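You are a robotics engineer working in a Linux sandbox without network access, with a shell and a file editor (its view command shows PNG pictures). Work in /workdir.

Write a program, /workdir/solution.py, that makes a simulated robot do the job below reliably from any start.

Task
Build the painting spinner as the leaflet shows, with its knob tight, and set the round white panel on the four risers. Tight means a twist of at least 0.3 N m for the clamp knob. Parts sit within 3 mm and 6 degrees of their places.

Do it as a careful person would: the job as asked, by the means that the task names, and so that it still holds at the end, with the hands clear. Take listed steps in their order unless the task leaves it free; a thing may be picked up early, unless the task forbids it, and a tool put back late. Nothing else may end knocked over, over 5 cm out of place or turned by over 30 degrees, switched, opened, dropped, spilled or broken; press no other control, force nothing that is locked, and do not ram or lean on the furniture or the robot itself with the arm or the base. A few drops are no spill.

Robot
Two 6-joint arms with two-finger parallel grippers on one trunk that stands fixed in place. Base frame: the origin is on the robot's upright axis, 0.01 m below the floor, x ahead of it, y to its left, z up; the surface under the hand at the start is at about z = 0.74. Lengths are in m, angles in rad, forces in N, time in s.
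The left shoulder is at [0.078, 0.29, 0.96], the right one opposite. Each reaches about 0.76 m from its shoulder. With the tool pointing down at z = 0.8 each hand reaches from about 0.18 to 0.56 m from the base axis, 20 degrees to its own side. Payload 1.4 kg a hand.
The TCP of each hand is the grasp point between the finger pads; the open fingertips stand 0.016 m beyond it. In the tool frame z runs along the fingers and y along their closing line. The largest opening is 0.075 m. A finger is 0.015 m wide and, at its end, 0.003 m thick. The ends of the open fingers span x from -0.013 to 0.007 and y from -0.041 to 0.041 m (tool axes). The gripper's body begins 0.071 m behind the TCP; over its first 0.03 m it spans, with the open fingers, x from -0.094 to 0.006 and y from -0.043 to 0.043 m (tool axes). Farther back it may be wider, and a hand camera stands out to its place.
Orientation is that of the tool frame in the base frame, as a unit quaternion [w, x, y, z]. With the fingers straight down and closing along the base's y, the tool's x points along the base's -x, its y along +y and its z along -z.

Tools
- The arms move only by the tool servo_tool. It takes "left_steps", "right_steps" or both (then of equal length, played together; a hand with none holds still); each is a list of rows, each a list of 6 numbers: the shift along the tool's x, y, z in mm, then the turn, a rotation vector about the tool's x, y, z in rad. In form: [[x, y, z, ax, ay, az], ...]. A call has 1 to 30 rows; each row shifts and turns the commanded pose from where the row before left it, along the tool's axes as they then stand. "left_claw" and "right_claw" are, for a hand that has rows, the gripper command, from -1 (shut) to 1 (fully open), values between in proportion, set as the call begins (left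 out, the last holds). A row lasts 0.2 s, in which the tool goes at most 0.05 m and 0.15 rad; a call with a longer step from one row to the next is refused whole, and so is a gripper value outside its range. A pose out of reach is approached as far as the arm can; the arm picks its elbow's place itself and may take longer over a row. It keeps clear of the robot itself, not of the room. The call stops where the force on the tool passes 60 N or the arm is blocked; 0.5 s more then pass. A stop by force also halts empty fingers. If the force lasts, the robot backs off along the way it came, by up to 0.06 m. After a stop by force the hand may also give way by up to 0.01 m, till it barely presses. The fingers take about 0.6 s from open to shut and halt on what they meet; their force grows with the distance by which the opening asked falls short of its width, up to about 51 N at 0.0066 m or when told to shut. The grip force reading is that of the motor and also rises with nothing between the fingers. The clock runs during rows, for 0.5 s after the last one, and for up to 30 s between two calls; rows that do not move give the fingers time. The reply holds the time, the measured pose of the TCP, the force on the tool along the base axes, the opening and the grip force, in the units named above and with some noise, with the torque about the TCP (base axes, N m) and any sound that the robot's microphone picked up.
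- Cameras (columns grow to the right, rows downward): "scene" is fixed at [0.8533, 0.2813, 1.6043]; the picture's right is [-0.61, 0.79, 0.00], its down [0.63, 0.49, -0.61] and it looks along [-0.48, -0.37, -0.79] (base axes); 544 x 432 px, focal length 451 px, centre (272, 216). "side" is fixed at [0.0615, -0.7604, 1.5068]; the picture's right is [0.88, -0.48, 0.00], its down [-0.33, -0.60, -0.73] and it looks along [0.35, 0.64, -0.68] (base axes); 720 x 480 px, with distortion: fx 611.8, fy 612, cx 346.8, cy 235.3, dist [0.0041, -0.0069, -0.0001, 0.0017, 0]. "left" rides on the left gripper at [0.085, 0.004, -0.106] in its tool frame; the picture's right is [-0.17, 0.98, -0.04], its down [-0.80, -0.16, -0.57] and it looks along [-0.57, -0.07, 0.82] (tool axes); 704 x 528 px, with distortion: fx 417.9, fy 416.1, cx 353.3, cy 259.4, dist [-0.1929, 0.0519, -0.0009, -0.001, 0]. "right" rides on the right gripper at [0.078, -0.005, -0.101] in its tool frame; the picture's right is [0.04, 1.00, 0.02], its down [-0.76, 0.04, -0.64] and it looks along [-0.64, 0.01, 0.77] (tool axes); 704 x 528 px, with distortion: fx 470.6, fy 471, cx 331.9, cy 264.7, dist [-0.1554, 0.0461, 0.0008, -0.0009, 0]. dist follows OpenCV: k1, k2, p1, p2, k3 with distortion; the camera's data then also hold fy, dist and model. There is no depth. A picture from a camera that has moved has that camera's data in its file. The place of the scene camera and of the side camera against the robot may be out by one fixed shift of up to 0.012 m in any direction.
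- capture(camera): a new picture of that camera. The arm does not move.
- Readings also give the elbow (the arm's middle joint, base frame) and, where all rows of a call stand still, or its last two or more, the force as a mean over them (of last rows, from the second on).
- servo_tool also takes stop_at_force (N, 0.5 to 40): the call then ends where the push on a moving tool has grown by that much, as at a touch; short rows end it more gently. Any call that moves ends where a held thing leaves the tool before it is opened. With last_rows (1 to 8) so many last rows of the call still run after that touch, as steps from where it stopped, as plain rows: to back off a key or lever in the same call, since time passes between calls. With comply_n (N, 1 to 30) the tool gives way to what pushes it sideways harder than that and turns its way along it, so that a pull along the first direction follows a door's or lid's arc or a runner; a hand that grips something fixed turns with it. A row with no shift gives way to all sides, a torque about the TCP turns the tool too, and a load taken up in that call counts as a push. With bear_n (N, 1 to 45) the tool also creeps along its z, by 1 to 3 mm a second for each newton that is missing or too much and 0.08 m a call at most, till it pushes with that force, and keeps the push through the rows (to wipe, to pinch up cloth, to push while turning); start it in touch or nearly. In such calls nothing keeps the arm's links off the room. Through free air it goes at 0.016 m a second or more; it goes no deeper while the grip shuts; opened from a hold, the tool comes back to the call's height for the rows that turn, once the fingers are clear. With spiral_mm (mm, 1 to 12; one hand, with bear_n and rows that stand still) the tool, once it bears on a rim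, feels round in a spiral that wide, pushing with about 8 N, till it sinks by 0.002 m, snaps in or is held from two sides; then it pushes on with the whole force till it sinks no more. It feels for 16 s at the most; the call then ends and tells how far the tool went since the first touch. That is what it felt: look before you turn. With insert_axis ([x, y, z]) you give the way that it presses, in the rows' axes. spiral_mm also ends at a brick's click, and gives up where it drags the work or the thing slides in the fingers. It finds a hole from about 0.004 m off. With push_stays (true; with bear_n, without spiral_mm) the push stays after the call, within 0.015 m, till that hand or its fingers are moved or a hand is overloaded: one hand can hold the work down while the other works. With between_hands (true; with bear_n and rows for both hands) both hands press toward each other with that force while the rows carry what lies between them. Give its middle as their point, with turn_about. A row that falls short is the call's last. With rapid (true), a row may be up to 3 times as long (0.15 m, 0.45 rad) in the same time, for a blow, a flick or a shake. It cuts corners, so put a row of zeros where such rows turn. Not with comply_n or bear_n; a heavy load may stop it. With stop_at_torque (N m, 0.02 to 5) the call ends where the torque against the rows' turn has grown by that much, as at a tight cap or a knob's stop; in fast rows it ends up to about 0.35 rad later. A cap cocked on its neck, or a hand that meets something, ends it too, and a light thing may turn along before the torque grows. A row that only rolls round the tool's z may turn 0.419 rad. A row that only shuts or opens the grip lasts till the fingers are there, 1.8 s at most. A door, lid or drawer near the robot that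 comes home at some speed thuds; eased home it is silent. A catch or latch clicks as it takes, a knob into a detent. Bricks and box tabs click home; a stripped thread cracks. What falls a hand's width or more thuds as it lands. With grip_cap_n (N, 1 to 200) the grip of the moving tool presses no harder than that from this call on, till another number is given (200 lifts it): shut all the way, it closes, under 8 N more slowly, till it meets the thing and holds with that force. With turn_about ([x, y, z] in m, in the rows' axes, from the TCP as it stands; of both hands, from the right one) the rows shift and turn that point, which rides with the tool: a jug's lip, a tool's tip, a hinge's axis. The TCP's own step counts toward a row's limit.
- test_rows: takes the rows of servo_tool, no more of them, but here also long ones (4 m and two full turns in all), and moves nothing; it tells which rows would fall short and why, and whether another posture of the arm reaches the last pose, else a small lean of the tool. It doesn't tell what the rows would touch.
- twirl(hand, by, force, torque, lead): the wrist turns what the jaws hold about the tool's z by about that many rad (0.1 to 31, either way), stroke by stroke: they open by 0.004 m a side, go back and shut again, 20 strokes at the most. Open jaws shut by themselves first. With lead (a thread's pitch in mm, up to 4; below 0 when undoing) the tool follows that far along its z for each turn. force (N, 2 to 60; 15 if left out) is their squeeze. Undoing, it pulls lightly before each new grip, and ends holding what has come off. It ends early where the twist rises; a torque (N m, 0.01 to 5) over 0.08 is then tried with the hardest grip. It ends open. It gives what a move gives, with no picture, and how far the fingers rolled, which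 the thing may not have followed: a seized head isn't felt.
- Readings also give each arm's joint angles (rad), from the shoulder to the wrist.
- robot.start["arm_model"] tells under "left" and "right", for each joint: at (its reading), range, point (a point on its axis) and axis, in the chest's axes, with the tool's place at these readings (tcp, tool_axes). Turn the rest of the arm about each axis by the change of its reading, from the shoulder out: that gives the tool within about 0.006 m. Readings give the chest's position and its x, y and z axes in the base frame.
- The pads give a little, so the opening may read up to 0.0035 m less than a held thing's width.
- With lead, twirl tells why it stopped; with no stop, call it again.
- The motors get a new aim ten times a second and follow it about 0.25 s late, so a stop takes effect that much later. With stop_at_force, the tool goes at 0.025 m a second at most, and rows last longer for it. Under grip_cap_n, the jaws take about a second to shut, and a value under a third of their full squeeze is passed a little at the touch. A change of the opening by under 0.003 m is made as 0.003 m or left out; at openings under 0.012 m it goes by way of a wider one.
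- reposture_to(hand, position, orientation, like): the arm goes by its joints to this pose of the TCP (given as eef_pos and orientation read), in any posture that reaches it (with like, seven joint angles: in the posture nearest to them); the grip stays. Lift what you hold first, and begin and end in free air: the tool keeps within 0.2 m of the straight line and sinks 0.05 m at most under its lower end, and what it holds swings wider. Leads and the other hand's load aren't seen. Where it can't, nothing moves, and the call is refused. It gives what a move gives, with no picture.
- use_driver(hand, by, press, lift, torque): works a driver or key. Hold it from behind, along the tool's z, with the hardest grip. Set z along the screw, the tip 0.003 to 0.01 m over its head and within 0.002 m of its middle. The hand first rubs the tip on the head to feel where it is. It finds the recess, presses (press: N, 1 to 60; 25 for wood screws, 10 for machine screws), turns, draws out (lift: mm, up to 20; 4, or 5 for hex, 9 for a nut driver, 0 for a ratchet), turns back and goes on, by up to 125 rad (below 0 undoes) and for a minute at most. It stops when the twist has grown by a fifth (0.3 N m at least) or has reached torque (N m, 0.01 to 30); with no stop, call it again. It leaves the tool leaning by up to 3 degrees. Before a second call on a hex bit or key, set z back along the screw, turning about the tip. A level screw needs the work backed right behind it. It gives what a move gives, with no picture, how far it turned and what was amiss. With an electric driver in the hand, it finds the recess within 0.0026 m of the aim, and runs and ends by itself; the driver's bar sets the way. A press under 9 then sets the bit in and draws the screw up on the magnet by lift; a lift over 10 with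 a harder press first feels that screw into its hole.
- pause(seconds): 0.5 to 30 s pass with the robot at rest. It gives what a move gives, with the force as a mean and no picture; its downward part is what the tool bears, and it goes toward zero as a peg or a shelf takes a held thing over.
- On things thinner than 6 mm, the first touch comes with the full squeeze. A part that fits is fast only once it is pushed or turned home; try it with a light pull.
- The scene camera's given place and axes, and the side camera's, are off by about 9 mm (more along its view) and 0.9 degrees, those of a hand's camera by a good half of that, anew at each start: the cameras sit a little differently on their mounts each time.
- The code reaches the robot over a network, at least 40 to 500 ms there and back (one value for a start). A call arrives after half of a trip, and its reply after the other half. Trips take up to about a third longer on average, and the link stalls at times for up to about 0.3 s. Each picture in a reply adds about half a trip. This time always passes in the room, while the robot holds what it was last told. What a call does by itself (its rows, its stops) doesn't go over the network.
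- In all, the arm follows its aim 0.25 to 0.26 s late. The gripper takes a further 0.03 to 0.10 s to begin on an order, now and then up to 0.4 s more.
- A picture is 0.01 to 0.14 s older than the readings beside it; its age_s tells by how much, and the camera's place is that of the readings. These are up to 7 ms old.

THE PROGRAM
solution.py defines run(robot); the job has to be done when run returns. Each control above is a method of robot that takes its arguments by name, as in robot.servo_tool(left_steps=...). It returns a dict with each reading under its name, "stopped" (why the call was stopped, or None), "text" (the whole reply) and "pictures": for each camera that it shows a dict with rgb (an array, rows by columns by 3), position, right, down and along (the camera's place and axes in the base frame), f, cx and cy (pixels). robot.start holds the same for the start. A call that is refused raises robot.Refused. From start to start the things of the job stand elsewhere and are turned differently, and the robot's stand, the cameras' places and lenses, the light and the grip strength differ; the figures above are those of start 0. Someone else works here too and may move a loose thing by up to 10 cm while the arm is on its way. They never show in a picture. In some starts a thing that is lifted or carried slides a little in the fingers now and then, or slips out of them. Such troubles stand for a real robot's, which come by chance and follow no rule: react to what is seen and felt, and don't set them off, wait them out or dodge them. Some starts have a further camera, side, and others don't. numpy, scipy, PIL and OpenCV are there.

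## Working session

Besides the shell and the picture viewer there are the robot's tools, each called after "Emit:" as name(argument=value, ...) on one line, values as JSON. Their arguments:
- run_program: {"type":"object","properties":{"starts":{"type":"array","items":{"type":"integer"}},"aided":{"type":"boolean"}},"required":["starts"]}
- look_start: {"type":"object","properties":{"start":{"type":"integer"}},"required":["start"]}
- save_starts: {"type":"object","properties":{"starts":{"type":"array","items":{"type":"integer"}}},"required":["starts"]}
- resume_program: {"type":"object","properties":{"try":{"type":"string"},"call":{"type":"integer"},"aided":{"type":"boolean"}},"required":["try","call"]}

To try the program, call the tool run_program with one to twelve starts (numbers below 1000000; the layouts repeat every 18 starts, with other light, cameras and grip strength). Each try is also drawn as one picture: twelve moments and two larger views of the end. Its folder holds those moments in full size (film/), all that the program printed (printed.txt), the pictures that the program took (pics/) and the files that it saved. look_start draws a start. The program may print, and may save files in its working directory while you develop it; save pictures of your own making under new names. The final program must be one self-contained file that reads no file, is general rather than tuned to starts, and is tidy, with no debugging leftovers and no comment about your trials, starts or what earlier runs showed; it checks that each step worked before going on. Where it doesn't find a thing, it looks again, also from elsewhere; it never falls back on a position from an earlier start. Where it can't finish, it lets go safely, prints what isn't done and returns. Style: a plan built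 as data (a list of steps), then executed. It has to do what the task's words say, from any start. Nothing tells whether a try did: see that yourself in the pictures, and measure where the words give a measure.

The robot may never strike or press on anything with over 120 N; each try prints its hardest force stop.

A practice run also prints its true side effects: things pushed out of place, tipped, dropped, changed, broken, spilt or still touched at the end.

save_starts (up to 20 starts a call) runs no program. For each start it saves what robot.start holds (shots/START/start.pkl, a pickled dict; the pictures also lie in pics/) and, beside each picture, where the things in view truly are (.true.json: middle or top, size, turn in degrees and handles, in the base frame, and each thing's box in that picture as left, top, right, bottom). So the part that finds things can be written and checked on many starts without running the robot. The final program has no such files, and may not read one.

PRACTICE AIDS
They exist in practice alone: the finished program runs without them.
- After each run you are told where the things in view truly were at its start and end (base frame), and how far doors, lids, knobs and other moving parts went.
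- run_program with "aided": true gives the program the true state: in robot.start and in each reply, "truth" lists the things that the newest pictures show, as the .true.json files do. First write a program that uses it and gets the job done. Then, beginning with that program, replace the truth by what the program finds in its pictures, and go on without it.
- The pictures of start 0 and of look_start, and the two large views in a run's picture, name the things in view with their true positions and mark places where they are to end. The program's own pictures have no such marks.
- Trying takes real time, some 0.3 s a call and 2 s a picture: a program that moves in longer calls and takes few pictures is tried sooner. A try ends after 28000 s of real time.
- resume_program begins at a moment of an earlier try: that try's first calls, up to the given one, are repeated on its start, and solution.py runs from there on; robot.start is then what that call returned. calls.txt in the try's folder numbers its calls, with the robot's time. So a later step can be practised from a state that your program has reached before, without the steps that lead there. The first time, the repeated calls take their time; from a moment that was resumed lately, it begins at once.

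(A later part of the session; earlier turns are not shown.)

```bash
cd /workdir && cat src/80_build.py
```

```text
# ---------------------------------------------------------------- building

@dataclass
class Seat:
    """Where a part goes, at the kit's full size."""
    kind: Kind
    height: float  # of its middle over the board
    rim: float  # how far above that it first meets its spindle, stud or hole
    give: float = 0  # how far that gives way under a light push
    short: float = 0  # how far above its seat it is let go, to keep the fingers clear


SEATS = {seat.kind: seat for seat in (
    Seat(COLLAR, 31, 65), Seat(BEARING, 45, 49), Seat(SHIELD, 56, 37), Seat(HUB, 92, 27), Seat(ARM, 106, 24),
    Seat(WASHER, 114.5, 10, short=3), Seat(KNOB, 124.5, 7.5), Seat(RISER, 127.5, 11, give=7), Seat(PANEL, 145, 14))}
FEELING = np.vstack([np.zeros((2, 3)), 1.6 * level(np.arange(5) * 144 * DEG)])  # where a part is tried, round its seat
TIGHT, AIMED_TWIST = .4, .55  # N m on the knob: the least that is accepted, and what is aimed at
PANEL_BITE = 16  # how far the tool's grasp point lies inside the panel's rim


class Builder(Hands):
    """The steps of the leaflet."""

    knob_turned = knob_twist = 0.

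    # ---- the spinner

    def all_of(self, kind, fitted=None):
        return [part for part in self.parts if part.kind is kind and fitted in (None, part.fitted)]

    def stack(self):
        """The foot with all that is fitted to it."""
        return [part for part in self.parts if part.fitted or part.kind is FOOT]

    def rotor(self):
        return [part for part in self.parts if part.fitted and part.kind in (HUB, ARM, RISER)]

    def on_axis(self, height):
        """The pose on the spindle's axis at this height, turned with the hub."""
        yaw = heading(self.all_of(HUB)[0].at[:3, 0]) if self.rotor() else 0.
        return pose([*place(self.all_of(FOOT)[0].at)[:2], self.board[2, 3] + height * self.scale], yaw * Z)

    def note_turn(self, angle):
        turn = about(place(self.on_axis(0)), angle * Z)
        for part in self.rotor():
            part.at = turn @ part.at
        return turn

    def joined(self, parts, height):
        """Several parts as one shape, with its pose on the spindle's axis."""
        frame, shape = self.on_axis(height), Shape()
        for part in parts:
            shape.join(part.shape, inverse(frame) @ part.at)
        return shape.finished(), frame

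    def sight_foot(self, views, reach):
        """Note where the foot has slid to, if it is in sight."""
        stack = self.stack()
        shape, frame = self.joined(stack[:1] if self.rotor() else stack, 10)
        others = self.in_sight(stack[:1] if self.rotor() else stack)
        slid = scan(views, shape, [frame], grid(span(reach, 1.5), span(reach, 1.5), [0]), others)[0]
        found = best_fit(views, shape, [frame, slid], leeway([2, 2, .3], .1), others)
        trace("foot", found.score, found.count, gap(found.at, frame)[:3])  # dev
        if found.count < 80:
            return
        if found.score < .3:
            raise Trouble("the spinner's foot is not where it was")
        for part in stack:
            part.at = pose((place(found.at) - place(frame)) * [1, 1, 0]) @ part.at

    def sight_rotor(self, views):
        """Note how the rotor has turned."""
        rotor = self.rotor()
        (shape, frame), others = self.joined(rotor, 106), self.in_sight(rotor)
        turns = frame @ rolls(Z, span(90 if len(rotor) == 2 else 45, 1.5))
        turned = scan(views, shape, turns, grid(span(1.5, 1.5), span(1.5, 1.5), [0]), others)[0]
        found = best_fit(views, shape, [frame, turned], leeway(.5, [.1, .1, 4]), others)
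        trace("rotor", found.score, found.count, gap(found.at, frame) * [1, 1, 1, 57, 57, 57], true_of("hub"))  # dev
        if found.evidence < .15:
            raise Trouble("the spinner is not as expected")
        self.note_turn(gap(found.at, frame)[5])

    def sight_spinner(self, views, reach=12):
        """Note how the spinner stands, and correct the poses of the cameras and hands by what they see of it."""
        self.sight_foot(views, reach)
        if self.rotor():
            self.sight_rotor(views)
        (shape, frame), others = self.joined(self.stack(), 80), self.in_sight(self.stack())
        for view in views:
            found = fit([view], shape, frame, leeway(1, .25), (4, 3, 2, 1.5), others)
            trace("  tie", view.arm.side, found.score, found.count, gap(found.at, frame) * [1, 1, 1, 57, 57, 57])  # dev
            view.at = frame @ inverse(found.at) @ view.at
            if view.read is view.arm.read:
                view.arm.trim = gap(view.at @ inverse(view.arm.lens), view.arm.truly(view.read))
        for part in self.all_of(ARM, True):
            found = fit(views, part.shape, part.at, leeway(.1, [.05, .05, 1]), (3, 2, 1.5), self.in_sight([part]))
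            part.at = nudged(part.at, gap(found.at, part.at) * [0, 0, 0, 0, 0, 1])

    def find_spinner(self):
        """Look from several sides where the spinner stands; gives the pictures."""
        foot, *fitted = self.stack()
        views = self.look_from_sides(place(self.board if foot.lost else foot.at) + 30 * Z, 330)
        if not foot.lost:
            with suppress(Trouble):
                self.sight_spinner(views, 25)
                return views
        before = foot.at
        for part in fitted:
            part.lost = True
        try:
            self.search(foot)
        finally:
            for part in fitted:
                part.at, part.lost = pose((place(foot.at) - place(before)) * [1, 1, 0]) @ part.at, False
        views = self.look_from_sides(place(foot.at) + 30 * Z, 330)
        self.sight_spinner(views)
        return views

    def refresh(self, part, view):
        if part.fitted:
            self.sight_spinner([view])
        else:
            super().refresh(part, view)

    def plan_spin(self, angle):
        """How to turn the rotor: by the knob, or before that is on, by an arm or the hub."""
        handle = (self.all_of(KNOB, True) or self.all_of(ARM, True) or self.all_of(HUB))[0]
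        grips, drawbacks = handle.grips()
        grips, drawbacks = grips.reshape(-1, 4, 4), np.repeat(drawbacks, grips.shape[1])
        poses = about(place(self.on_axis(0)), np.linspace(0, angle, 4)[:, None] * Z) @ handle.at
        plans = [Carry()]
        for arm in self.arms:
            index, cost = cheapest(drawbacks + self.strain(arm, poses[:, None] @ grips, 35).max(0),
                                   lambda i: self.squeeze(arm, handle, handle.at, grips[i])[0])
            if index and not arm.load:
                plans.append(Carry(cost, handle, arm, grips[index], poses[-1]))
        return min(plans)

    def spin(self, angle):
        plan = self.plan_spin(angle)
        arm, handle = plan.arm, plan.part
        trace("spin", angle / DEG, arm.side, plan.cost)  # dev
        self.reach_for(handle, arm, plan.grip)
        arm.open(0)
        arm.circle(arm.at, place(self.on_axis(0)), angle)
        self.note_turn(angle)
        arm.open(handle.width(plan.grip) + SPREADS[0])
        arm.glide(raised(arm.at, 35))
        self.sight_spinner([self.look(arm)])

    def with_best_turn(self, planner, angles):
        """A plan; first the rotor is turned, where that makes it much easier."""
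        best, turn = planner(), 0
        least = best.cost - 1.5
        for angle in np.outer(angles, (-DEG, DEG)).flat if self.rotor() else ():
            if best.cost > EASY:
                self.note_turn(angle)
                plan = planner()
                self.note_turn(-angle)
                if plan.cost < least and self.plan_spin(angle):
                    best, turn, least = plan, angle, plan.cost
        if not turn:
            return best
        self.spin(turn)
        return planner()

    # ---- fitting a part

    def places(self, part):
        """The poses in which a part would sit right, and what speaks against each."""
        seat = self.on_axis(SEATS[part.kind].height)
        if part.kind is HUB:
            turns = np.arange(0, 360, 10)
            best = heading(place(seat) - self.nearer_arm(place(seat)).root) / DEG + 45
            return seat @ rolls(Z, turns), np.abs(wrap(turns - best, 90)) / 20
        if part.kind is ARM:
            slots, lower = seat @ rolls(Z, (0, 90, 180, 270)), [each for each in self.all_of(ARM, True) if each is not part]
            return (slots[np.abs(slots[:, :3, 0] @ lower[0].at[:3, 0]) < .5] @ FLIP if lower else slots), 0.
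        if part.kind is RISER:
            holes = [pose(place(seat) + sign * ARM_HOLES[1] * self.scale * spoke.at[:3, 0])
                     for spoke, sign in product(self.all_of(ARM), (-1, 1))]
            return np.concatenate([part.turns(hole) for hole in holes if all(
                norm(place(hole) - place(riser.at)) > 30 for riser in self.all_of(RISER, True))]), 0.
        return part.turns(seat), 0.

    def plan_fitting(self, part, at=None):
        if part.kind is KNOB:
            return self.plan(part, self.takings(part, at), self.stroke_starts, 30)
        seats, costs = self.places(part)
        return self.plan_to(part, seats, SEATS[part.kind].rim + 20, self.takings(part, at), costs)

    def search(self, part):
        """A part that was lost near the spinner may have fallen onto it."""
        if part.kind is not FOOT and part.at is not None and norm((place(part.at) - place(self.on_axis(0)))[:2]) < 160:
            part.lost = True
            views, seat = self.find_spinner(), SEATS[part.kind]
            poses = self.places(part)[0][::24 if part.kind.sides == 24 else 1]
            if part.kind is ARM:
                poses = (poses[:, None, None] @ rolls(Z, span(9, 3))[:, None] @ rolls(X, (0, 90))).reshape(-1, 4, 4)
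            shifts = grid(span(12, 2), span(12, 2), np.arange(0, seat.rim + 4, 2))
            guesses = scan(views, part.shape, poses, shifts, self.things())[:3]
            found = best_fit(views, part.shape, guesses, leeway(3, 6), self.things())
            trace_fit("fallen", views, part, found)  # dev
            if found.evidence > .3 and found.witnesses >= 2:
                part.at, part.lost = found.at, False
                return
        super().search(part)

    def next_part(self, kind):
        """The loose part of this kind to fit next: the one in the hand, or an arm that lies the right way up."""
        parts = self.all_of(kind, False)
        for part in self.all_of(FOOT) + parts:
            if part.lost:
                self.find_spinner() if part.kind is FOOT else self.search(part)
        return max(parts, key=lambda part: 3 * bool(self.holder(part)) + part.at[2, 2] * (1 if len(parts) > 1 else -1))

    def fetch(self, kind):
        """A plan that takes a part to its seat. A part that lies awkwardly is first made easier to take."""
        for _ in range(5):
            part = self.next_part(kind)
            parts = self.all_of(RISER, False) if kind is RISER and not self.holder(part) else [part]
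            turns = {RISER: (30, 60, 90, 15, 45), ARM: (25, 45)}.get(kind, ())
            plan = self.with_best_turn(lambda: min(map(self.plan_fitting, parts)), turns)
            for bearable, planner in ((12 if kind is RISER else EASY, self.plan_detour), (15, self.plan_turning),
                                      (10, self.plan_clearing), (15, self.plan_drag)):
                if plan.cost > bearable:
                    plan = min(plan, planner(part))
                    trace("fetch", kind.name, planner.__name__, plan.cost)  # dev
            if not plan:
                break
            if not plan.action:
                return plan
            plan.action(plan)
        raise Trouble(f"there is no way to bring the {kind.name} to its place")

    def plan_detour(self, part):
        """How to put a part where it is easier to take to its seat, or at least more nearly upright."""
        return self.plan_aside(part, lambda at: min(
            self.plan_fitting(part, at).cost, 25 + 5 * tilt(at) * (not part.kind.reversible)))

    def plan_turning(self, part):
        """How to turn an arm over that lies the wrong way up."""
        seats = self.places(part)[0]
        wrong = part.kind is ARM and dot(part.at[:3, 2], seats[0, :3, 2]) < .7
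        return self.plan_pass(part, seats) if wrong else Carry()

    def plan_clearing(self, part):
        """How to make room for taking a part by putting a neighbour aside."""
        def onward(at):
            before, other.at = other.at, at
            cost = min(self.plan_fitting(part).cost, self.plan_detour(part).cost, 40 if apart < 30 else np.inf)
            other.at = before
            return cost

        plans = [Carry()]
        for other in [] if self.holder(part) else self.parts:
            if other is not part and other.kind.tips and other.kind is not RISER and not (other.fitted or other.lost):
                apart = other.shape.apart(other.at[None], part.shape, part.at, 120.)[0]
                if apart < 120:
                    plans.append(self.plan_aside(other, onward))
        return min(plans)

    def line_up(self, arm, goal):
        """See the spinner and the held part with both cameras; gives the part's goal as it now stands."""
        views = [self.look(each, at_load=True) for each in (arm, self.other(arm))]
        before = self.on_axis(0)
        self.sight_spinner(views)
        if not self.sight_load(arm, views):
            arm.grip_is_bad = True
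            raise Trouble(f"the {arm.load.kind.name} is not in the fingers as expected")
        goal = self.on_axis(0) @ inverse(before) @ goal
        if arm.load.kind is RISER:
            holes = place(self.places(arm.load)[0])
            goal[:3, 3] = holes[norm(holes - place(goal), axis=1).argmin()]
        return goal

    def hover(self, arm, goal, rim):
        """Bring the held part over its goal, with the other hand's camera looking on."""
        self.park(self.other(arm))
        self.travel(arm, raised(goal @ arm.grip, rim + 20))
        self.watch(arm, raised(goal @ arm.grip, [0, rim + 30]))

    def insert(self, arm, goal):
        """Lower the held part onto its spindle or into its hole, feeling round where it doesn't go in at once."""
        part = arm.load
        seat = SEATS[part.kind]
        rim = (seat.rim - 7 * (part.kind is ARM and goal[2, 2] < 0)) * self.scale
        entered = max(rim - seat.give - 9, seat.short + 3)
        self.hover(arm, goal, rim)
        for attempt, offset in enumerate(FEELING):
            goal = self.line_up(arm, goal)
            tool = pose(offset) @ goal @ arm.grip
            arm.descend(tool, rim + 4)
            trace("hover", gap(arm.at, tool)[:3], rim, true_of(part.kind.name.split()[-1], goal), true_of("foot"))  # dev
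            for _ in range(3):
                if arm.sink(tool, seat.short + 1.5, rim - 1) or arm.height_over(tool) < seat.short + 3:
                    break
                trace("blocked", gap(arm.at, tool)[:3], true_of(part.kind.name.split()[-1], goal), true_of("foot"))  # dev
                stuck = arm.height_over(tool)
                if attempt or stuck < rim - 3:
                    arm.wiggle(place(goal), 2.5, 3 * DEG * (part.kind is ARM))
                if arm.height_over(tool) > stuck - 2:
                    break
            if arm.height_over(tool) < entered:
                self.let_go(arm, max(rim + 15, 35))
                return goal
            arm.glide(raised(tool, rim + 20))
        arm.grip_is_bad = True
        raise Trouble(f"the {part.kind.name} doesn't go in")

    def check_seated(self, part, seat):
        """See that a part that was let go sits in its place; a part that sits elsewhere counts as loose again."""
        part.at, part.fitted = seat, True
        with suppress(Trouble):
            views = [self.look(arm) for arm in self.arms]
            self.sight_spinner(views)
            if self.sits(part, views):
                return
        self.inspect([part])
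        if not part.fitted:
            raise Trouble(f"the {part.kind.name} doesn't sit in its place")

    def fit_near_seat(self, part, views):
        others = self.in_sight([part])
        high = scan(views, part.shape, [part.at], np.outer(np.arange(SEATS[part.kind].rim + 2), Z), others)[0]
        return best_fit(views, part.shape, [part.at, high], leeway([.5, .5, 1], [1, 1, .5]), others, (4, 3, 2, 1.5))

    def sits(self, part, views):
        found = self.fit_near_seat(part, views)
        miss = gap(found.at, part.at)
        trace_fit("seated", views, part, found, miss * [1, 1, 1, 57, 57, 57], [true_of(part.kind.name.split()[-1], part.at)])  # dev
        return found.score > .27 and norm(miss[:2]) < 2.5 and abs(miss[2]) < 2.5 and norm(miss[3:5]) < 5 * DEG

    def inspect(self, parts):
        """Look from several sides whether parts sit in their places; those that don't count as loose."""
        views = self.find_spinner()
        for part in parts:
            if not self.sits(part, views):
                found = self.fit_near_seat(part, views)
                part.at, part.fitted, part.lost = found.at, False, found.score < .3

    def fit_part(self, kind):
        """Bring a part to its seat, unless it has slipped into it by itself."""
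        self.next_part(kind)
        for part in self.all_of(kind, False):
            seats = self.places(part)[0]
            misses = norm(gap(seats, part.at) * [1, 1, 1, 20, 20, 10], axis=1)
            if misses.min() < 4 and not self.holder(part):
                return self.check_seated(part, seats[misses.argmin()])
        plan = self.fetch(kind)
        self.take(plan)
        return self.check_seated(plan.part, self.insert(plan.arm, plan.goal))

    # ---- the knob

    def stroke_starts(self, arm, grips):
        """The knob's poses on the stud, the cheaper the farther each grip can turn it from there."""
        poses = self.on_axis(SEATS[KNOB].height) @ rolls(Z, -np.arange(36) * 10)
        free = np.isfinite(self.strain(arm, poses[:, None] @ grips, 8))
        steps = np.cumprod([np.roll(free, -i, 0) for i in range(22)], 0).sum(0)
        slant = 8 * ramp(np.pi - tilt(grips), 30 * DEG, 60 * DEG)
        return poses[:, None], np.where(steps > 6, 80 / np.maximum(steps, 1) - 80 / 22 + slant, np.inf)

    def plan_brace(self, arm, tool):
        """Where the other hand's fingers keep the cross from turning along, and how far the knob then turns in a stroke."""
        helper, hub = self.other(arm), self.on_axis(104)
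        tools = about(place(hub), -np.arange(23)[:, None] * 10 * DEG * Z) @ tool
        q = arm.joints(arm.reading(tools))
        free = (arm.slack(arm.joints(arm.reading(raised(tools, 8)))) > .04) & (arm.slack(q) > .04)
        spoke, yaw, pitch = grid(heading(hub[:3, 0]) + np.arange(4) * 90 * DEG, span(90, 15) * DEG, np.arange(30, 75, 10) * DEG).T
        ahead = level(spoke - 90 * DEG)
        tips = place(hub) + 128 * self.scale * level(spoke) + 29 * ahead
        braces = pose(tips) @ pointing(heading(tips - helper.root) + yaw, pitch) @ pose(-PAD)
        costs = self.strain(helper, braces, 40, 80 * DEG) / 3 + 3 * np.abs(dot(braces[:, :3, 2], ahead) + .2)

        def steps(i):
            if self.room_at(helper, raised(braces[i], [0, 20, 40]), 0).min() < 4:
                return 0
            return np.cumprod(free & (self.room_between(arm, q, [(arm.hand(45), tools)], braces[i]) > 20)).sum()

        index, _ = cheapest(costs, lambda i: 100 / max(steps(i) - 1, .1) - 100 / free.cumprod().sum(), 120)
        if not index or steps(*index) < 5:
            raise Trouble("there is no room to hold the cross")
        trace("brace", steps(*index), free.cumprod().sum(), spoke[index] / DEG, yaw[index] / DEG, pitch[index] / DEG)  # dev
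        return braces[index], (steps(*index) - 1) * 10 * DEG

    def stroke(self, arm, tool, length):
        """Turn the gripped knob clockwise, in steps that shrink as the twist rises; gives the angle turned."""
        middle, turned, idle = place(self.on_axis(0)), 0., np.clip(arm.moment[2], 0, .15)
        while turned < length and self.knob_twist < AIMED_TWIST:
            step = 50 if self.knob_turned < 3 * 360 * DEG else 25
            if self.knob_twist > .2:
                step = np.clip((AIMED_TWIST - self.knob_twist) * 45, 4, 15)
            step = min(step * DEG, length - turned)
            arm.circle(about(middle, -turned * Z) @ tool, middle, -step, 4 if self.knob_turned < 360 * DEG else 1)
            turned, self.knob_turned = turned + step, self.knob_turned + step
            torque = arm.moment + np.cross(place(arm.at) - middle, arm.force) / 1000
            self.knob_twist = max(self.knob_twist, torque[2] - idle)
            trace("  turn", self.knob_turned / DEG, torque[2], idle, gap(arm.aim, arm.read) * [1, 1, 1, 57, 57, 57], arm.force, true_of("knob"), true_of("hub"))  # dev
        return turned

    def screw_on_knob(self):
        """Set the knob on the stud and turn it tight, while the other hand holds the cross."""
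        knob = self.all_of(KNOB)[0]
        plan = self.plan_fitting(knob) if knob.fitted else self.fetch(KNOB)
        if not plan:
            raise Trouble("there is no way to turn the knob")
        arm, helper, goal, opening = plan.arm, self.other(plan.arm), plan.goal, knob.width(plan.grip) + 11
        if knob.fitted:
            arm.open(opening)
            self.park(helper)
            self.travel(arm, raised(goal @ plan.grip, 30))
            self.sight_spinner([self.look(arm)])
        else:
            self.knob_turned = self.knob_twist = 0.
            self.take(plan)
            self.hover(arm, goal, 10)
            goal = self.line_up(arm, goal)
            arm.descend(goal @ arm.grip, 11)
            trace("hover", gap(arm.at, goal @ arm.grip)[:3], true_of("knob"), true_of("hub"))  # dev
            arm.sink(goal @ arm.grip, 1)
            start = raised(goal @ arm.grip, arm.height_over(goal @ arm.grip))
        goal[:3, 3] = place(self.on_axis(SEATS[KNOB].height))
        tool = goal @ self.ideal_grip(knob, plan.grip)
        brace, length = self.plan_brace(arm, tool)
        helper.open(0)
        self.travel(helper, raised(brace, 40))
        self.look(helper)
        helper.glide(brace)
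        while self.knob_twist < AIMED_TWIST:
            if not arm.load:
                arm.glide(tool)
                arm.settle(tool, 1.5)
                arm.open(0)
                start = tool
            if not arm.holds(knob.width(plan.grip)) or self.knob_turned > 10 * 360 * DEG:
                knob.fitted, knob.lost = False, True
                raise Trouble("the knob doesn't take the thread")
            before = self.knob_twist
            turned = self.stroke(arm, start, length)
            arm.load, knob.at, knob.fitted = None, goal, True
            arm.open(opening)
            arm.circle(about(place(goal), -turned * Z) @ tool, place(goal), turned)
            if min(before, self.knob_twist) > TIGHT:
                break
        arm.glide(raised(tool, 30))
        helper.glide(raised(brace, 40))
        self.note_turn(-5 * DEG)
        self.park(helper)
        self.inspect([knob])
        if not knob.fitted:
            raise Trouble("the knob doesn't sit in its place")

    @staticmethod
    def ideal_grip(part, grip):
        """The planned grip that is most like an actual one."""
        grips = part.grips()[0].reshape(-1, 4, 4)
        nearest = grips[norm(gap(grips, grip)[:, 3:], axis=1).argmin()]
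        return pose(turn=gap(grip, nearest)[5] * Z) @ nearest

    # ---- the panel

    def edge_grips(self, arm, panel, at, pivot):
        """The easiest way to hold the panel by its rim: cost, its pose turned to suit, and the tilt that the wrist needs."""
        yaw, dip = grid(heading(place(at) - arm.root) + np.arange(10, 75, 3) * DEG, np.arange(0, 20, 1.5) * DEG).T
        poses, grip = pose(place(at), yaw[:, None] * Z), self.edge_grip(panel)
        tools, low = (poses @ about(point, dip[:, None] * Y) @ grip for point in (pivot, place(grip)))
        ways = np.stack([tools, raised(tools, 25), low, self.swung(arm, low, 25), self.swung(arm, low, 50)], 1)
        slack = arm.slack(arm.joints(arm.reading(ways))).min(1)

        def tightness(i):
            room = self.room_at(arm, ways[i], 38, [panel]).min()
            return 4 * ramp(room, 16, 4) if room > 4 else np.inf

        index, cost = cheapest(np.where(slack > .06, dip / (5 * DEG) + 2 * ramp(slack, .16, .06), np.inf), tightness, 150)
        return Carry(cost, panel, arm, grip, poses[index] @ about(pivot, dip[index] * Y)) if index else Carry()

    @staticmethod
    def edge_grip(panel):
        return pose(turn=Y * np.pi / 2) @ pose((PANEL_BITE - panel.shape.size) * Z, Z * np.pi / 2)

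    @staticmethod
    def swung(arm, tools, by):
        """Level tools drawn back as the arm swings about its shoulder, which leaves the wrist as it is."""
        here, there = place(tools) - arm.root, place(backed(tools, by)) - arm.root
        outward = level(heading(here)) * (norm(there[..., :2], axis=-1) - norm(here[..., :2], axis=-1))[..., None]
        return about(arm.root, (heading(there) - heading(here))[..., None] * Z) @ pose(outward) @ tools

    def take_panel(self, arm, panel):
        if panel.lost or not self.confirm(panel, self.look_from_sides(place(panel.at), 350), panel.at, 12):
            self.search(panel)
        plan = self.edge_grips(arm, panel, panel.at, place(self.edge_grip(panel)))
        if not plan:
            raise Trouble("there is no way to take the panel")
        tool, before = plan.goal @ plan.grip, panel.at
        trace("take panel", plan.cost, tilt(plan.goal) / DEG, true_of("round"))  # dev
        self.park(self.other(arm))
        self.travel(arm, self.swung(arm, tool, 50))
        self.refresh(panel, self.look(arm))
        if norm(place(panel.at) - place(before)) > 9:
            raise Trouble("the panel has moved")
        panel.at = before
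        arm.open(38)
        arm.glide(self.swung(arm, tool, 42))
        arm.glide(tool)
        arm.settle(tool, 1.5)
        shift = (place(arm.at) - place(tool)) * [1, 1, 0]
        arm.open(0)
        arm.load, arm.grip = panel, inverse(plan.goal) @ pose(shift) @ tool
        arm.push(raised(arm.at, 30 + 110 * tilt(plan.goal)))
        arm.allow_for_lag()
        trace("panel held", arm.opening, true_of("round"), place(arm.load_at), tilt(arm.load_at) / DEG)  # dev

    def lay_panel(self):
        """Lay the panel between the risers' pins: far rim first, then the near rim is let down on the lower finger."""
        arm, watcher = self.arms
        panel, seat = self.all_of(PANEL)[0], self.on_axis(SEATS[PANEL].height)
        far_rim = np.array([panel.shape.size * np.sqrt(.5), 0, -panel.height / 2])
        plan = self.with_best_turn(lambda: self.edge_grips(arm, panel, seat, far_rim), (15, 30, 45))
        if not plan:
            raise Trouble("there is no way to lay the panel")
        if not arm.load:
            self.take_panel(arm, panel)
        self.park(watcher)
        self.travel(arm, raised(plan.goal @ arm.grip, 25))
        watcher.open(FULL_OPENING)
        views = []
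        for yaw in (30, -30):
            self.face(watcher, place(seat), 380, yaw, 10)
            views.append(self.look(watcher, at_load=True))
        self.sight_spinner(views)
        shift = (place(self.on_axis(0)) - place(seat)) * [1, 1, 0]
        guess = scan(views, panel.shape, [arm.load_at], grid(span(20, 2), span(20, 2), span(6, 2)))[0]
        found = fit(views, panel.shape, guess, leeway([3, 3, 1], [1, 1, .1]), (6, 4, 3, 2, 1.5), self.things())
        trace_fit("panel", views, panel, found, gap(found.at, arm.load_at) * [1, 1, 1, 57, 57, 57], [true_of("round"), true_of("hub")])  # dev
        if found.score < .35 or not arm.holds(panel.height):
            raise Trouble("the panel is not in the fingers as expected")
        arm.grip = inverse(found.at) @ arm.at
        tool = pose(shift) @ plan.goal @ arm.grip
        if self.room_at(arm, tool[None], 38)[0] < 2:
            raise Trouble("a riser is in the hand's way")
        arm.descend(tool, 16)
        trace("hover", true_of("round"), true_of("hub"))  # dev
        arm.sink(tool, 0)
        trace("down", true_of("round"), true_of("hub"))  # dev
        dip = tilt(plan.goal)
        low = pose(place(plan.goal @ about(far_rim, -dip * Y) @ arm.grip) + shift - place(tool)) @ tool
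        arm.load, panel.at = None, seat
        arm.open(panel.height + 5 + 2 * PANEL_BITE * dip)
        arm.push(low, 4)
        trace("low", true_of("round"), true_of("hub"))  # dev
        arm.open(38)
        arm.glide(self.swung(arm, low, 50))
        self.check_seated(panel, pose(shift) @ seat)

    # ---- after trouble

    def recover(self):
        """Give up a load that isn't held right, and bring both hands clear."""
        self.unrest += .5
        for arm in self.arms:
            if arm.load and not arm.holds():
                arm.load.at, arm.load.lost, arm.load = arm.load_at, True, None
            if not arm.load:
                arm.open(arm.opening + 15)
        for arm in self.arms:
            self.withdraw(arm)
        if self.parts:
            self.find_spinner()
        for arm in self.arms:
            if arm.load and arm.grip_is_bad:
                self.put_down(arm)

    def put_down(self, arm):
        plan = self.plan_aside(arm.load)
        if plan:
            self.set_aside(plan)

    def finish(self):
        """Put down whatever is still held, and leave the hands clear."""
        for arm in self.arms:
            with suppress(Trouble, self.robot.Refused):
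                if arm.load:
                    self.put_down(arm)
                self.withdraw(arm)
```

```bash
cd /workdir && cat src/70_hands.py src/90_run.py
```

```text
# ---------------------------------------------------------------- handling

APPROACH = 45  # length of the straight way to and from a grip
SPREADS = (20, 9)  # by how much the fingers open beyond a part's width, with room and without
EASY = 4  # the cost up to which a plan isn't worth improving


@dataclass
class Carry:
    """Which arm takes a part, by which grip, and to which pose."""
    cost: float = np.inf
    part: Part = None
    arm: Arm = None
    grip: np.ndarray = None
    goal: np.ndarray = None
    action: object = None  # the method that carries out a plan which only prepares for another
    second: object = None  # what the other arm does

    def __lt__(self, other):
        return self.cost < other.cost

    def __bool__(self):
        return bool(self.cost < np.inf)


class Hands(Finder):
    """Takes parts and puts them down."""

    unrest = 0.  # by how much costs are shaken, so that another try goes another way
    random = np.random.default_rng(0)

    # ---- planning

    def strain(self, arm, tools, rise, most_lean=62 * DEG):
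        """How awkward these tool poses are, with the ways back and up from them; inf if out of reach."""
        lean = np.pi - tilt(tools)
        costs, near = np.full(lean.shape, np.inf), lean < most_lean
        near[near] = arm.slack(arm.joints(tools[near])) > -.09
        if near.any():
            read = arm.reading(tools[near])
            slack = np.min([arm.slack(arm.joints(at)) for at in (read, raised(read, rise), backed(read, APPROACH))], axis=0)
            costs[near] = np.where(slack > .05, 3 * ramp(slack, .35, .05) ** 2, np.inf)
        slant = (lean / (50 * DEG)) ** 2 + 2 * ramp(lean, 40 * DEG, 60 * DEG)
        return costs + slant + self.unrest * self.random.random(costs.shape)

    def squeeze(self, arm, part, at, grip):
        """How tight it is round the open hand at a grip (inf if it doesn't fit), and how far it may open."""
        tools = np.concatenate([raised(at @ grip, [3, 13, 28]), backed(raised(at @ grip, 3), [20, APPROACH])])
        room = min(self.room_for(arm.body, tools, [part]).min(), arm.body.distance(carry(inverse(grip), part.shape.skin)).min())
        options = [(np.inf, part.width(grip) + SPREADS[-1])]
        for penalty, spread in enumerate(SPREADS) if room > 4 else ():
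            opening = min(part.width(grip) + spread, FULL_OPENING)
            gaps = self.room_at(arm, tools, opening, [part])
            cost = 2 * penalty + 1.5 * ramp(gaps[0], 4.5, 2) + 3 * ramp(gaps[1:].min(), 12, 2) ** 2
            if gaps.min() > 2:
                options.append((cost + 2 * ramp(room, 30, 4) ** 2, opening))
            if gaps.min() > 2 and cost < 2 or gaps.min() < -4:
                break
        return min(options)

    def hidden(self, arm, part, at, grip):
        """The share of a part that other things hide from the camera as the hand comes to a grip."""
        points, eye = carry(at, part.shape.skin[::5]), place(backed(at @ grip, APPROACH) @ arm.lens)
        return np.any([shape.hides(carry(inverse(where), points), carry(inverse(where), eye[None])[0], -1)
                       for shape, where in self.things([part]) if where[2, 3] > at[2, 3] + 15] or [[False]], axis=0).mean()

    def takings(self, part, at=None, shallow=False):
        """For each arm that can take a part: the arm, its grips and their costs."""
        if at is None and self.holder(part):
            return [(self.holder(part), self.holder(part).grip[None], np.zeros(1))]
        at, (grips, drawbacks), found = part.at if at is None else at, part.grips(shallow), []
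        for arm in self.arms:
            costs = drawbacks[:, None] + self.strain(arm, at @ grips, 25) + 4 * np.abs((at @ grips)[..., 2, 1])
            choices = []
            for row, row_costs in zip(grips, costs):
                index, cost = cheapest(row_costs, lambda i: self.squeeze(arm, part, at, row[i])[0])
                if index:
                    choices.append((row[index], cost + 3 * self.hidden(arm, part, at, row[index])))
            if choices:
                found.append((arm, *map(np.array, zip(*choices))))
        return found if found or shallow or part.kind not in (COLLAR, KNOB) else self.takings(part, at, True)

    def plan(self, part, takings, goals, rise, clear_of=()):
        """The easiest way to lower a part to one of some goals; goals(arm, grips) gives their poses and costs."""
        best = Carry()
        for arm, grips, costs in takings:
            poses, extra = goals(arm, grips)
            poses = np.broadcast_to(poses, (len(poses), *grips.shape))

            def tightness(i, j):
                if any(part.shape.apart(poses[i, j][None], *thing)[0] < 12 for thing in clear_of):
                    return np.inf
                return self.squeeze(arm, part, poses[i, j], grips[j])[0]

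            index, cost = cheapest(costs + extra + self.strain(arm, poses @ grips, rise), tightness, 80)
            if cost < best.cost:
                best = Carry(cost, part, arm, grips[index[1]], poses[index].copy())
        return best

    def plan_to(self, part, seats, rise, takings=None, costs=0.):
        takings = self.takings(part) if takings is None else takings
        return self.plan(part, takings, lambda *_: (seats[:, None], np.reshape(costs, (-1, 1))), rise)

    def free_spots(self, part):
        """Clear spots on the board, those in easy reach of both arms first."""
        spots = carry(self.board, self.scale * grid(np.arange(-135, 120, 15), np.arange(-60, 390, 15), [0]))
        room = np.min([shape.distance(carry(inverse(at), spots + 8 * Z)) for shape, at in self.things([part])[1:]]
                      + [norm(spots - self.on_board(WASHER_PEG), axis=1) - 15], axis=0) - min(part.shape.size, 30)
        reach = np.max([norm((spots - arm.root)[:, :2], axis=1) for arm in self.arms], axis=0)
        chosen = []
        for i in np.argsort(reach + 4 * (45 - room).clip(0) + 2 * (320 - spots[:, 0]).clip(0)):
            if room[i] > 15 and all(norm(spots[i] - other) > 50 for other in chosen):
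                chosen.append(spots[i])
        return chosen[:10]

    def plan_aside(self, part, onward=lambda at: 0.):
        """The easiest way to put a part on a clear spot; onward(pose) tells what it costs to go on from there."""
        def goals(arm, grips):
            yaw, pitch = grid(heading(spot - arm.root) + span(105, 15) * DEG, span(56, 8) * DEG).T
            poses = pointing(yaw, pitch)[:, None] @ inverse(grips)
            poses[..., :3, 3] = spot
            poses, lean = part.resting(poses, spot[2]), np.abs(tilt(poses) - lie)
            corners = carry(inverse(self.board) @ poses, part.shape.corners) / self.scale
            fine = (((corners > BOARD_LOW - 15) & (corners < BOARD_HIGH + 15))[..., :2].all((-1, -2))
                    & (carry(poses @ grips, arm.body.corners)[..., 2].min(-1) > spot[2] + 2) & (lean < part.steady_lean()))
            averted = np.abs(wrap(heading(poses[..., :3, 2]) - heading(arm.root - spot)))
            return poses, np.where(fine, lean / (5 * DEG) + np.sin(lie) * (4 + 2 * averted), np.inf)

        best, takings = Carry(), self.takings(part)
        for tried, spot in enumerate(self.free_spots(part)):
            for lie in part.lies():
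                plan = self.plan(part, takings, goals, 25, self.things([part])[1:])
                if plan < best:
                    cost = plan.cost + 1 + onward(part.settled(plan.goal, spot[2]))
                    best = min(best, replace(plan, cost=cost, action=self.set_aside))
            if best and tried >= 2:
                break
        return best

    def plan_drag(self, part):
        """The easiest way to draw a part along under the shut fingertips, to where it can be taken."""
        if self.holder(part) or abs(part.at[2, 2]) < .99:
            return Carry()
        distance, direction = grid((20, 45, 90), heading(self.board[:3, 0]) + np.arange(8) * 45 * DEG).T
        goals = pose(distance[:, None] * level(direction)) @ part.at
        tools = pointing(*grid(np.arange(24) * 15 * DEG, span(48, 8) * DEG).T) @ pose(-PAD)
        tools = pose(place(part.at)) @ raised(tools, part.height / 2 - carry(tools, FINGER[1:3])[..., 2].min(1))
        grips, plans = inverse(part.at) @ tools, [Carry()]
        for goal in goals[self.board_shape.distance(carry(inverse(self.board), place(goals))) < 50]:
            way = nudged(raised(part.at, 3), np.linspace(0, 1, 6)[:, None] * gap(goal, part.at))
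            if goal[0, 3] > 230 and self.room_for(part.shape, way, [part]).min() > -1.5:
                onward = min((costs.min() for *_, costs in self.takings(part, goal)), default=np.inf)
                for arm in self.arms if onward < np.inf else ():
                    index, cost = cheapest(self.strain(arm, way[[0, -1], None] @ grips, 35).max(0), lambda i: (
                        0 if self.room_at(arm, way @ grips[i], 0, [part]).min() > 5 else np.inf))
                    if index:
                        plans.append(Carry(cost + onward + 8, part, arm, grips[index], goal, self.drag))
        return min(plans)

    def plan_pass(self, part, seats):
        """How one hand can pass a part to the other, so that it is then the right way up for these seats."""
        poses = pose(self.random.uniform((300, -80, 170), (450, 80, 290), (2500, 3)) + self.board[2, 3] * Z,
                     Rotation.from_quat(self.random.normal(size=(2500, 4))).as_rotvec())
        poses = poses[(self.room_for(part.shape, poses, [part]) > 30) & (part.shape.apart(poses, self.TRUNK, np.eye(4)) > 20)]
        wanted = part.grips()[0].reshape(-1, 4, 4)
        wanted = wanted[tilt(seats[0] @ wanted) > 130 * DEG]
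        best = Carry()
        for giver, grips, costs in self.takings(part):
            taker = self.other(giver)
            giving = costs + self.strain(giver, poses[:, None] @ grips, 0, 100 * DEG)
            taking = (self.strain(taker, poses[:, None] @ wanted, 0, 100 * DEG)
                      + self.strain(taker, seats[:, None] @ wanted, 45).min(0).clip(0, 5))
            side_by_side = norm(place(grips)[:, None] - place(wanted), axis=2) > 80
            rows = np.argsort(giving.min(1) + taking.min(1))[:60]

            def tightness(row, i, j):
                at = poses[rows[row]]
                tools = backed(at @ wanted[j], [0, APPROACH])
                hand, q = taker.hand(part.width(wanted[j]) + SPREADS[0]), taker.joints(taker.reading(tools))
                room = min(self.room_between(taker, q, [], at @ grips[i]).min(),
                           hand.apart(tools, giver.hand(45), at @ grips[i]).min(),
                           self.room_at(giver, (at @ grips[i])[None], 45, [part])[0])
                return 3 * ramp(room, 40, 15) + self.squeeze(taker, part, at, wanted[j])[0] if room > 15 else np.inf

            index, cost = cheapest(giving[rows, :, None] + taking[rows, None] + np.where(side_by_side, 0, np.inf), tightness, 400)
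            if cost < best.cost:
                taking = Carry(cost, part, taker, wanted[index[2]], poses[rows[index[0]]])
                best = Carry(cost, part, giver, grips[index[1]], taking.goal, self.turn_over, taking)
        return best

    # ---- doing

    def holder(self, part):
        return next((arm for arm in self.arms if arm.load is part), None)

    def sight_load(self, arm, views):
        """Note how the part sits in the fingers, where it may have slid or swung; one picture tells its distance poorly."""
        part, expected = arm.load, arm.load_at
        if not arm.holds():
            raise Trouble(f"the {part.kind.name} is not between the fingers")
        swings = about(place(arm.at @ pose(PAD)), np.outer(span(24, 3) * DEG, arm.at[:3, 1])) @ expected
        slid = scan(views, part.shape, swings, grid(span(12, 1), [0], span(12, 1)) @ arm.at[:3, :3].T)
        found = best_fit(views, part.shape, [expected, slid[0], *swings[[6, 7, 9, 10]]],
                         leeway([2, .8, 2], [.8, 3, .8], arm.at), self.things(), (10, 6, 4, 3, 2, 1.5))
        trace_fit("held", views, part, found, arm.at[:3, :3].T @ gap(found.at, expected).reshape(2, 3).T * [1, 1 / DEG])  # dev
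        if found.score > .27:
            change, ray = gap(found.at, expected)[:3], unit(place(expected) - place(views[0].at))
            doubtful = ray * dot(change, ray) * ramp(norm(change), 7, 3) * (len(views) == 1)
            arm.grip = inverse(pose(-.7 * doubtful) @ found.at) @ arm.at
        return found.score > .27

    def watch(self, arm, tools):
        """Bring the free hand's camera to where it sees this hand's load from the side, clear of these tool poses."""
        watcher, middle = self.other(arm), place(arm.load_at)
        skin = carry(inverse(arm.grip), arm.load.shape.skin)

        def drawback(tool):
            q, eye = watcher.joints(watcher.reading(tool))[None], place(tool @ watcher.lens)
            if any(self.room_between(watcher, q, [(watcher.hand(), tool[None])], at)[0] < 30 for at in tools):
                return np.inf
            between = heading(middle - eye) - heading(middle - place(arm.at @ arm.lens))
            hidden = arm.hand().hides(skin, carry(inverse(arm.at), eye[None])[0], 3).mean()
            return 1.5 / ((1 - hidden) * np.sin(between) ** 2 + .05)

        watcher.open(FULL_OPENING)
        self.face(watcher, middle - 15 * Z, 290 + arm.load.shape.size / 2, 0, 10, drawback)

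    def approach(self, part, arm, grip, opening):
        """Bring the fingers near a part, after a last look at it."""
        self.park(self.other(arm))
        arm.open(max(opening, 50))
        self.travel(arm, backed(part.at @ grip, APPROACH))
        self.refresh(part, self.look(arm))
        arm.open(opening)
        arm.glide(backed(part.at @ grip, 25))

    def reach_for(self, part, arm, grip):
        """Bring the open fingers round a part."""
        self.approach(part, arm, grip, self.squeeze(arm, part, part.at, grip)[1])
        arm.glide(raised(part.at @ grip, 3))
        arm.settle(part.at @ grip, 1)

    def refresh(self, part, view):
        if not self.confirm(part, [view], part.at):
            part.lost = True
            raise Trouble(f"the {part.kind.name} is not where it was")

    def close_on(self, part, arm, grip):
        arm.open(0)
        trace("gripped", arm.opening, part.width(grip), gap(part.at @ grip, arm.at))  # dev
        if not arm.holds(part.width(grip)):
            part.lost = not self.holder(part)
            raise Trouble(f"the fingers missed the {part.kind.name}")
        arm.load, arm.grip_is_bad = part, False
        arm.grip = grip @ twist(untwist(inverse(part.at @ grip) @ arm.at) * [1, 0, 1, 0, 1, 0])

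    def take(self, plan):
        """Grip a part and lift it, unless it is in the hand already."""
        part, arm, grip = plan.part, plan.arm, plan.grip
        trace("take", part.kind.name, arm.side, plan.cost, "lean", 180 - tilt(part.at @ grip) / DEG, 180 - tilt(plan.goal @ grip) / DEG)  # dev
        if arm.load is part:
            return
        self.reach_for(part, arm, grip)
        self.close_on(part, arm, grip)
        arm.glide(raised(arm.at, self.lift_for(part)), 8)
        self.sight_load(arm, [self.look(arm, at_load=True)])

    def let_go(self, arm, rise=35):
        """Ease off, open the fingers and lift the hand clear."""
        part, tool = arm.load, arm.at
        part.at, arm.load = arm.load_at, None
        if norm(place(arm.aim) - place(arm.read)) > 3:
            arm.push(tool)
        arm.open(self.squeeze(arm, part, part.at, arm.grip)[1])
        arm.glide(raised(tool, rise))

    def set_aside(self, plan):
        """Put a part on the board, and see how it has come to lie."""
        part, arm = plan.part, plan.arm
        self.take(plan)
        tool = plan.goal @ plan.grip
        self.park(self.other(arm))
        self.travel(arm, raised(tool, 25))
        self.sight_load(arm, [self.look(arm, at_load=True)])
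        tool = part.resting(tool @ inverse(arm.grip), self.board[2, 3]) @ arm.grip
        arm.glide(raised(tool, 7))
        arm.sink(tool, 1)
        self.let_go(arm)
        settled = part.settled(part.at, self.board[2, 3])
        if abs(tilt(settled) - tilt(part.at)) > 14 * DEG or not self.confirm(part, [self.look(arm)], settled):
            self.search(part)

    def drag(self, plan):
        """Draw a part along under the shut fingertips, and see where it has got to."""
        part, arm = plan.part, plan.arm
        self.approach(part, arm, plan.grip, 0)
        arm.settle(raised(part.at @ plan.grip, 5), 1)
        arm.sink(part.at @ plan.grip, -4)
        arm.sweep(lambda share: pose(share * (place(plan.goal) - place(part.at))) @ arm.aim, 4)
        arm.glide(raised(arm.at, 35))
        self.search(part)

    def turn_over(self, giving):
        """Turn a part the right way up by passing it from one hand to the other."""
        taking = giving.second
        part, giver, taker = giving.part, giving.arm, taking.arm
        self.take(giving)
        self.park(taker)
        self.travel(giver, giving.goal @ giver.grip)
        taker.open(part.width(taking.grip) + SPREADS[0])
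        self.travel(taker, backed(giver.load_at @ taking.grip, APPROACH))
        views, expected = [self.look(taker, at_load=True)], giver.load_at
        guess = scan(views, part.shape, [expected], grid(*[span(8, 1)] * 3))[0]
        found = best_fit(views, part.shape, [expected, guess], leeway(4, 1.5), (), (14, 10, 6, 4, 3, 2))
        trace_fit("passed", views, part, found, gap(found.at, expected) * [1, 1, 1, 57, 57, 57])  # dev
        part.at = found.at if found.score > .3 else expected
        taker.glide(backed(part.at @ taking.grip, 25))
        taker.settle(part.at @ taking.grip, 1)
        self.close_on(part, taker, taking.grip)
        giver.load = None
        giver.open(giver.opening + SPREADS[0])
        giver.glide(backed(giver.at, APPROACH))
        self.park(giver)
        self.sight_load(taker, [self.look(taker, at_load=True)])

    def lift_for(self, part):
        """How far a part has to be lifted straight to come free."""
        lifts = np.arange(25, 90, 10)
        free = self.room_for(part.shape, raised(part.at, lifts), [part]) > 6
        return lifts[free.argmax()]

    def withdraw(self, arm):
        """Lift the hand out of whatever is round it, and park the arm."""
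        if arm.load or self.room_at(arm, arm.at[None])[0] < 20:
            ways = np.concatenate([raised(arm.at, [75, 50]), backed(arm.at, [50]), raised(arm.at, [25])])
            room = np.minimum(self.room_at(arm, ways), 10) + 100 * np.minimum(arm.slack(arm.joints(arm.reading(ways))), .02) / .02
            if room.max() > 90:
                arm.glide(ways[room.argmax()])
        self.park(arm)


# ---------------------------------------------------------------- the job

PLAN = [
    ("find the parts", Builder.take_stock),
    ("put the spacer collar on the spindle", Builder.fit_part, COLLAR),
    ("put the ball bearing on the collar", Builder.fit_part, BEARING),
    ("put the drip shield on the bearing", Builder.fit_part, SHIELD),
    ("put the hub on the spindle", Builder.fit_part, HUB),
    ("lay an arm in the hub, notch up", Builder.fit_part, ARM),
    ("lay the other arm across it, notch down", Builder.fit_part, ARM),
    ("put the washer on the stud", Builder.fit_part, WASHER),
    ("screw the clamp knob tight", Builder.screw_on_knob),
    *[(f"set riser {number} in its arm's middle hole", Builder.fit_part, RISER) for number in (1, 2, 3, 4)],
    ("lay the panel on the risers", Builder.lay_panel),
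]
ATTEMPTS = 6


def carry_out(builder, words, action, *arguments):
    """Do one step, trying again after trouble; tells whether it was done."""
    builder.unrest = 0.
    for attempt in range(ATTEMPTS):
        try:
            if attempt:
                builder.recover()
            action(builder, *arguments)
            return True
        except (Trouble, builder.robot.Refused) as trouble:
            trace("TROUBLE", words, trouble, [f.name for f in _tb.extract_tb(trouble.__traceback__)][1:])  # dev
            checkpoint(builder, "trouble")  # dev
            print(f"Could not yet {words}: {trouble}")
    return False


def run(robot):
    robot = _Robot(robot)  # dev
    if STATE: return resume(robot)  # dev
    builder, steps = Builder(robot), list(PLAN)
    while steps and carry_out(builder, *steps[0]):
        steps.pop(0)
        builder.done = len(PLAN) - len(steps); checkpoint(builder, PLAN[builder.done - 1][0])  # dev
    builder.finish()
    print("Not done: " + "; ".join(step[0] for step in steps) if steps else "The spinner is built.")
```

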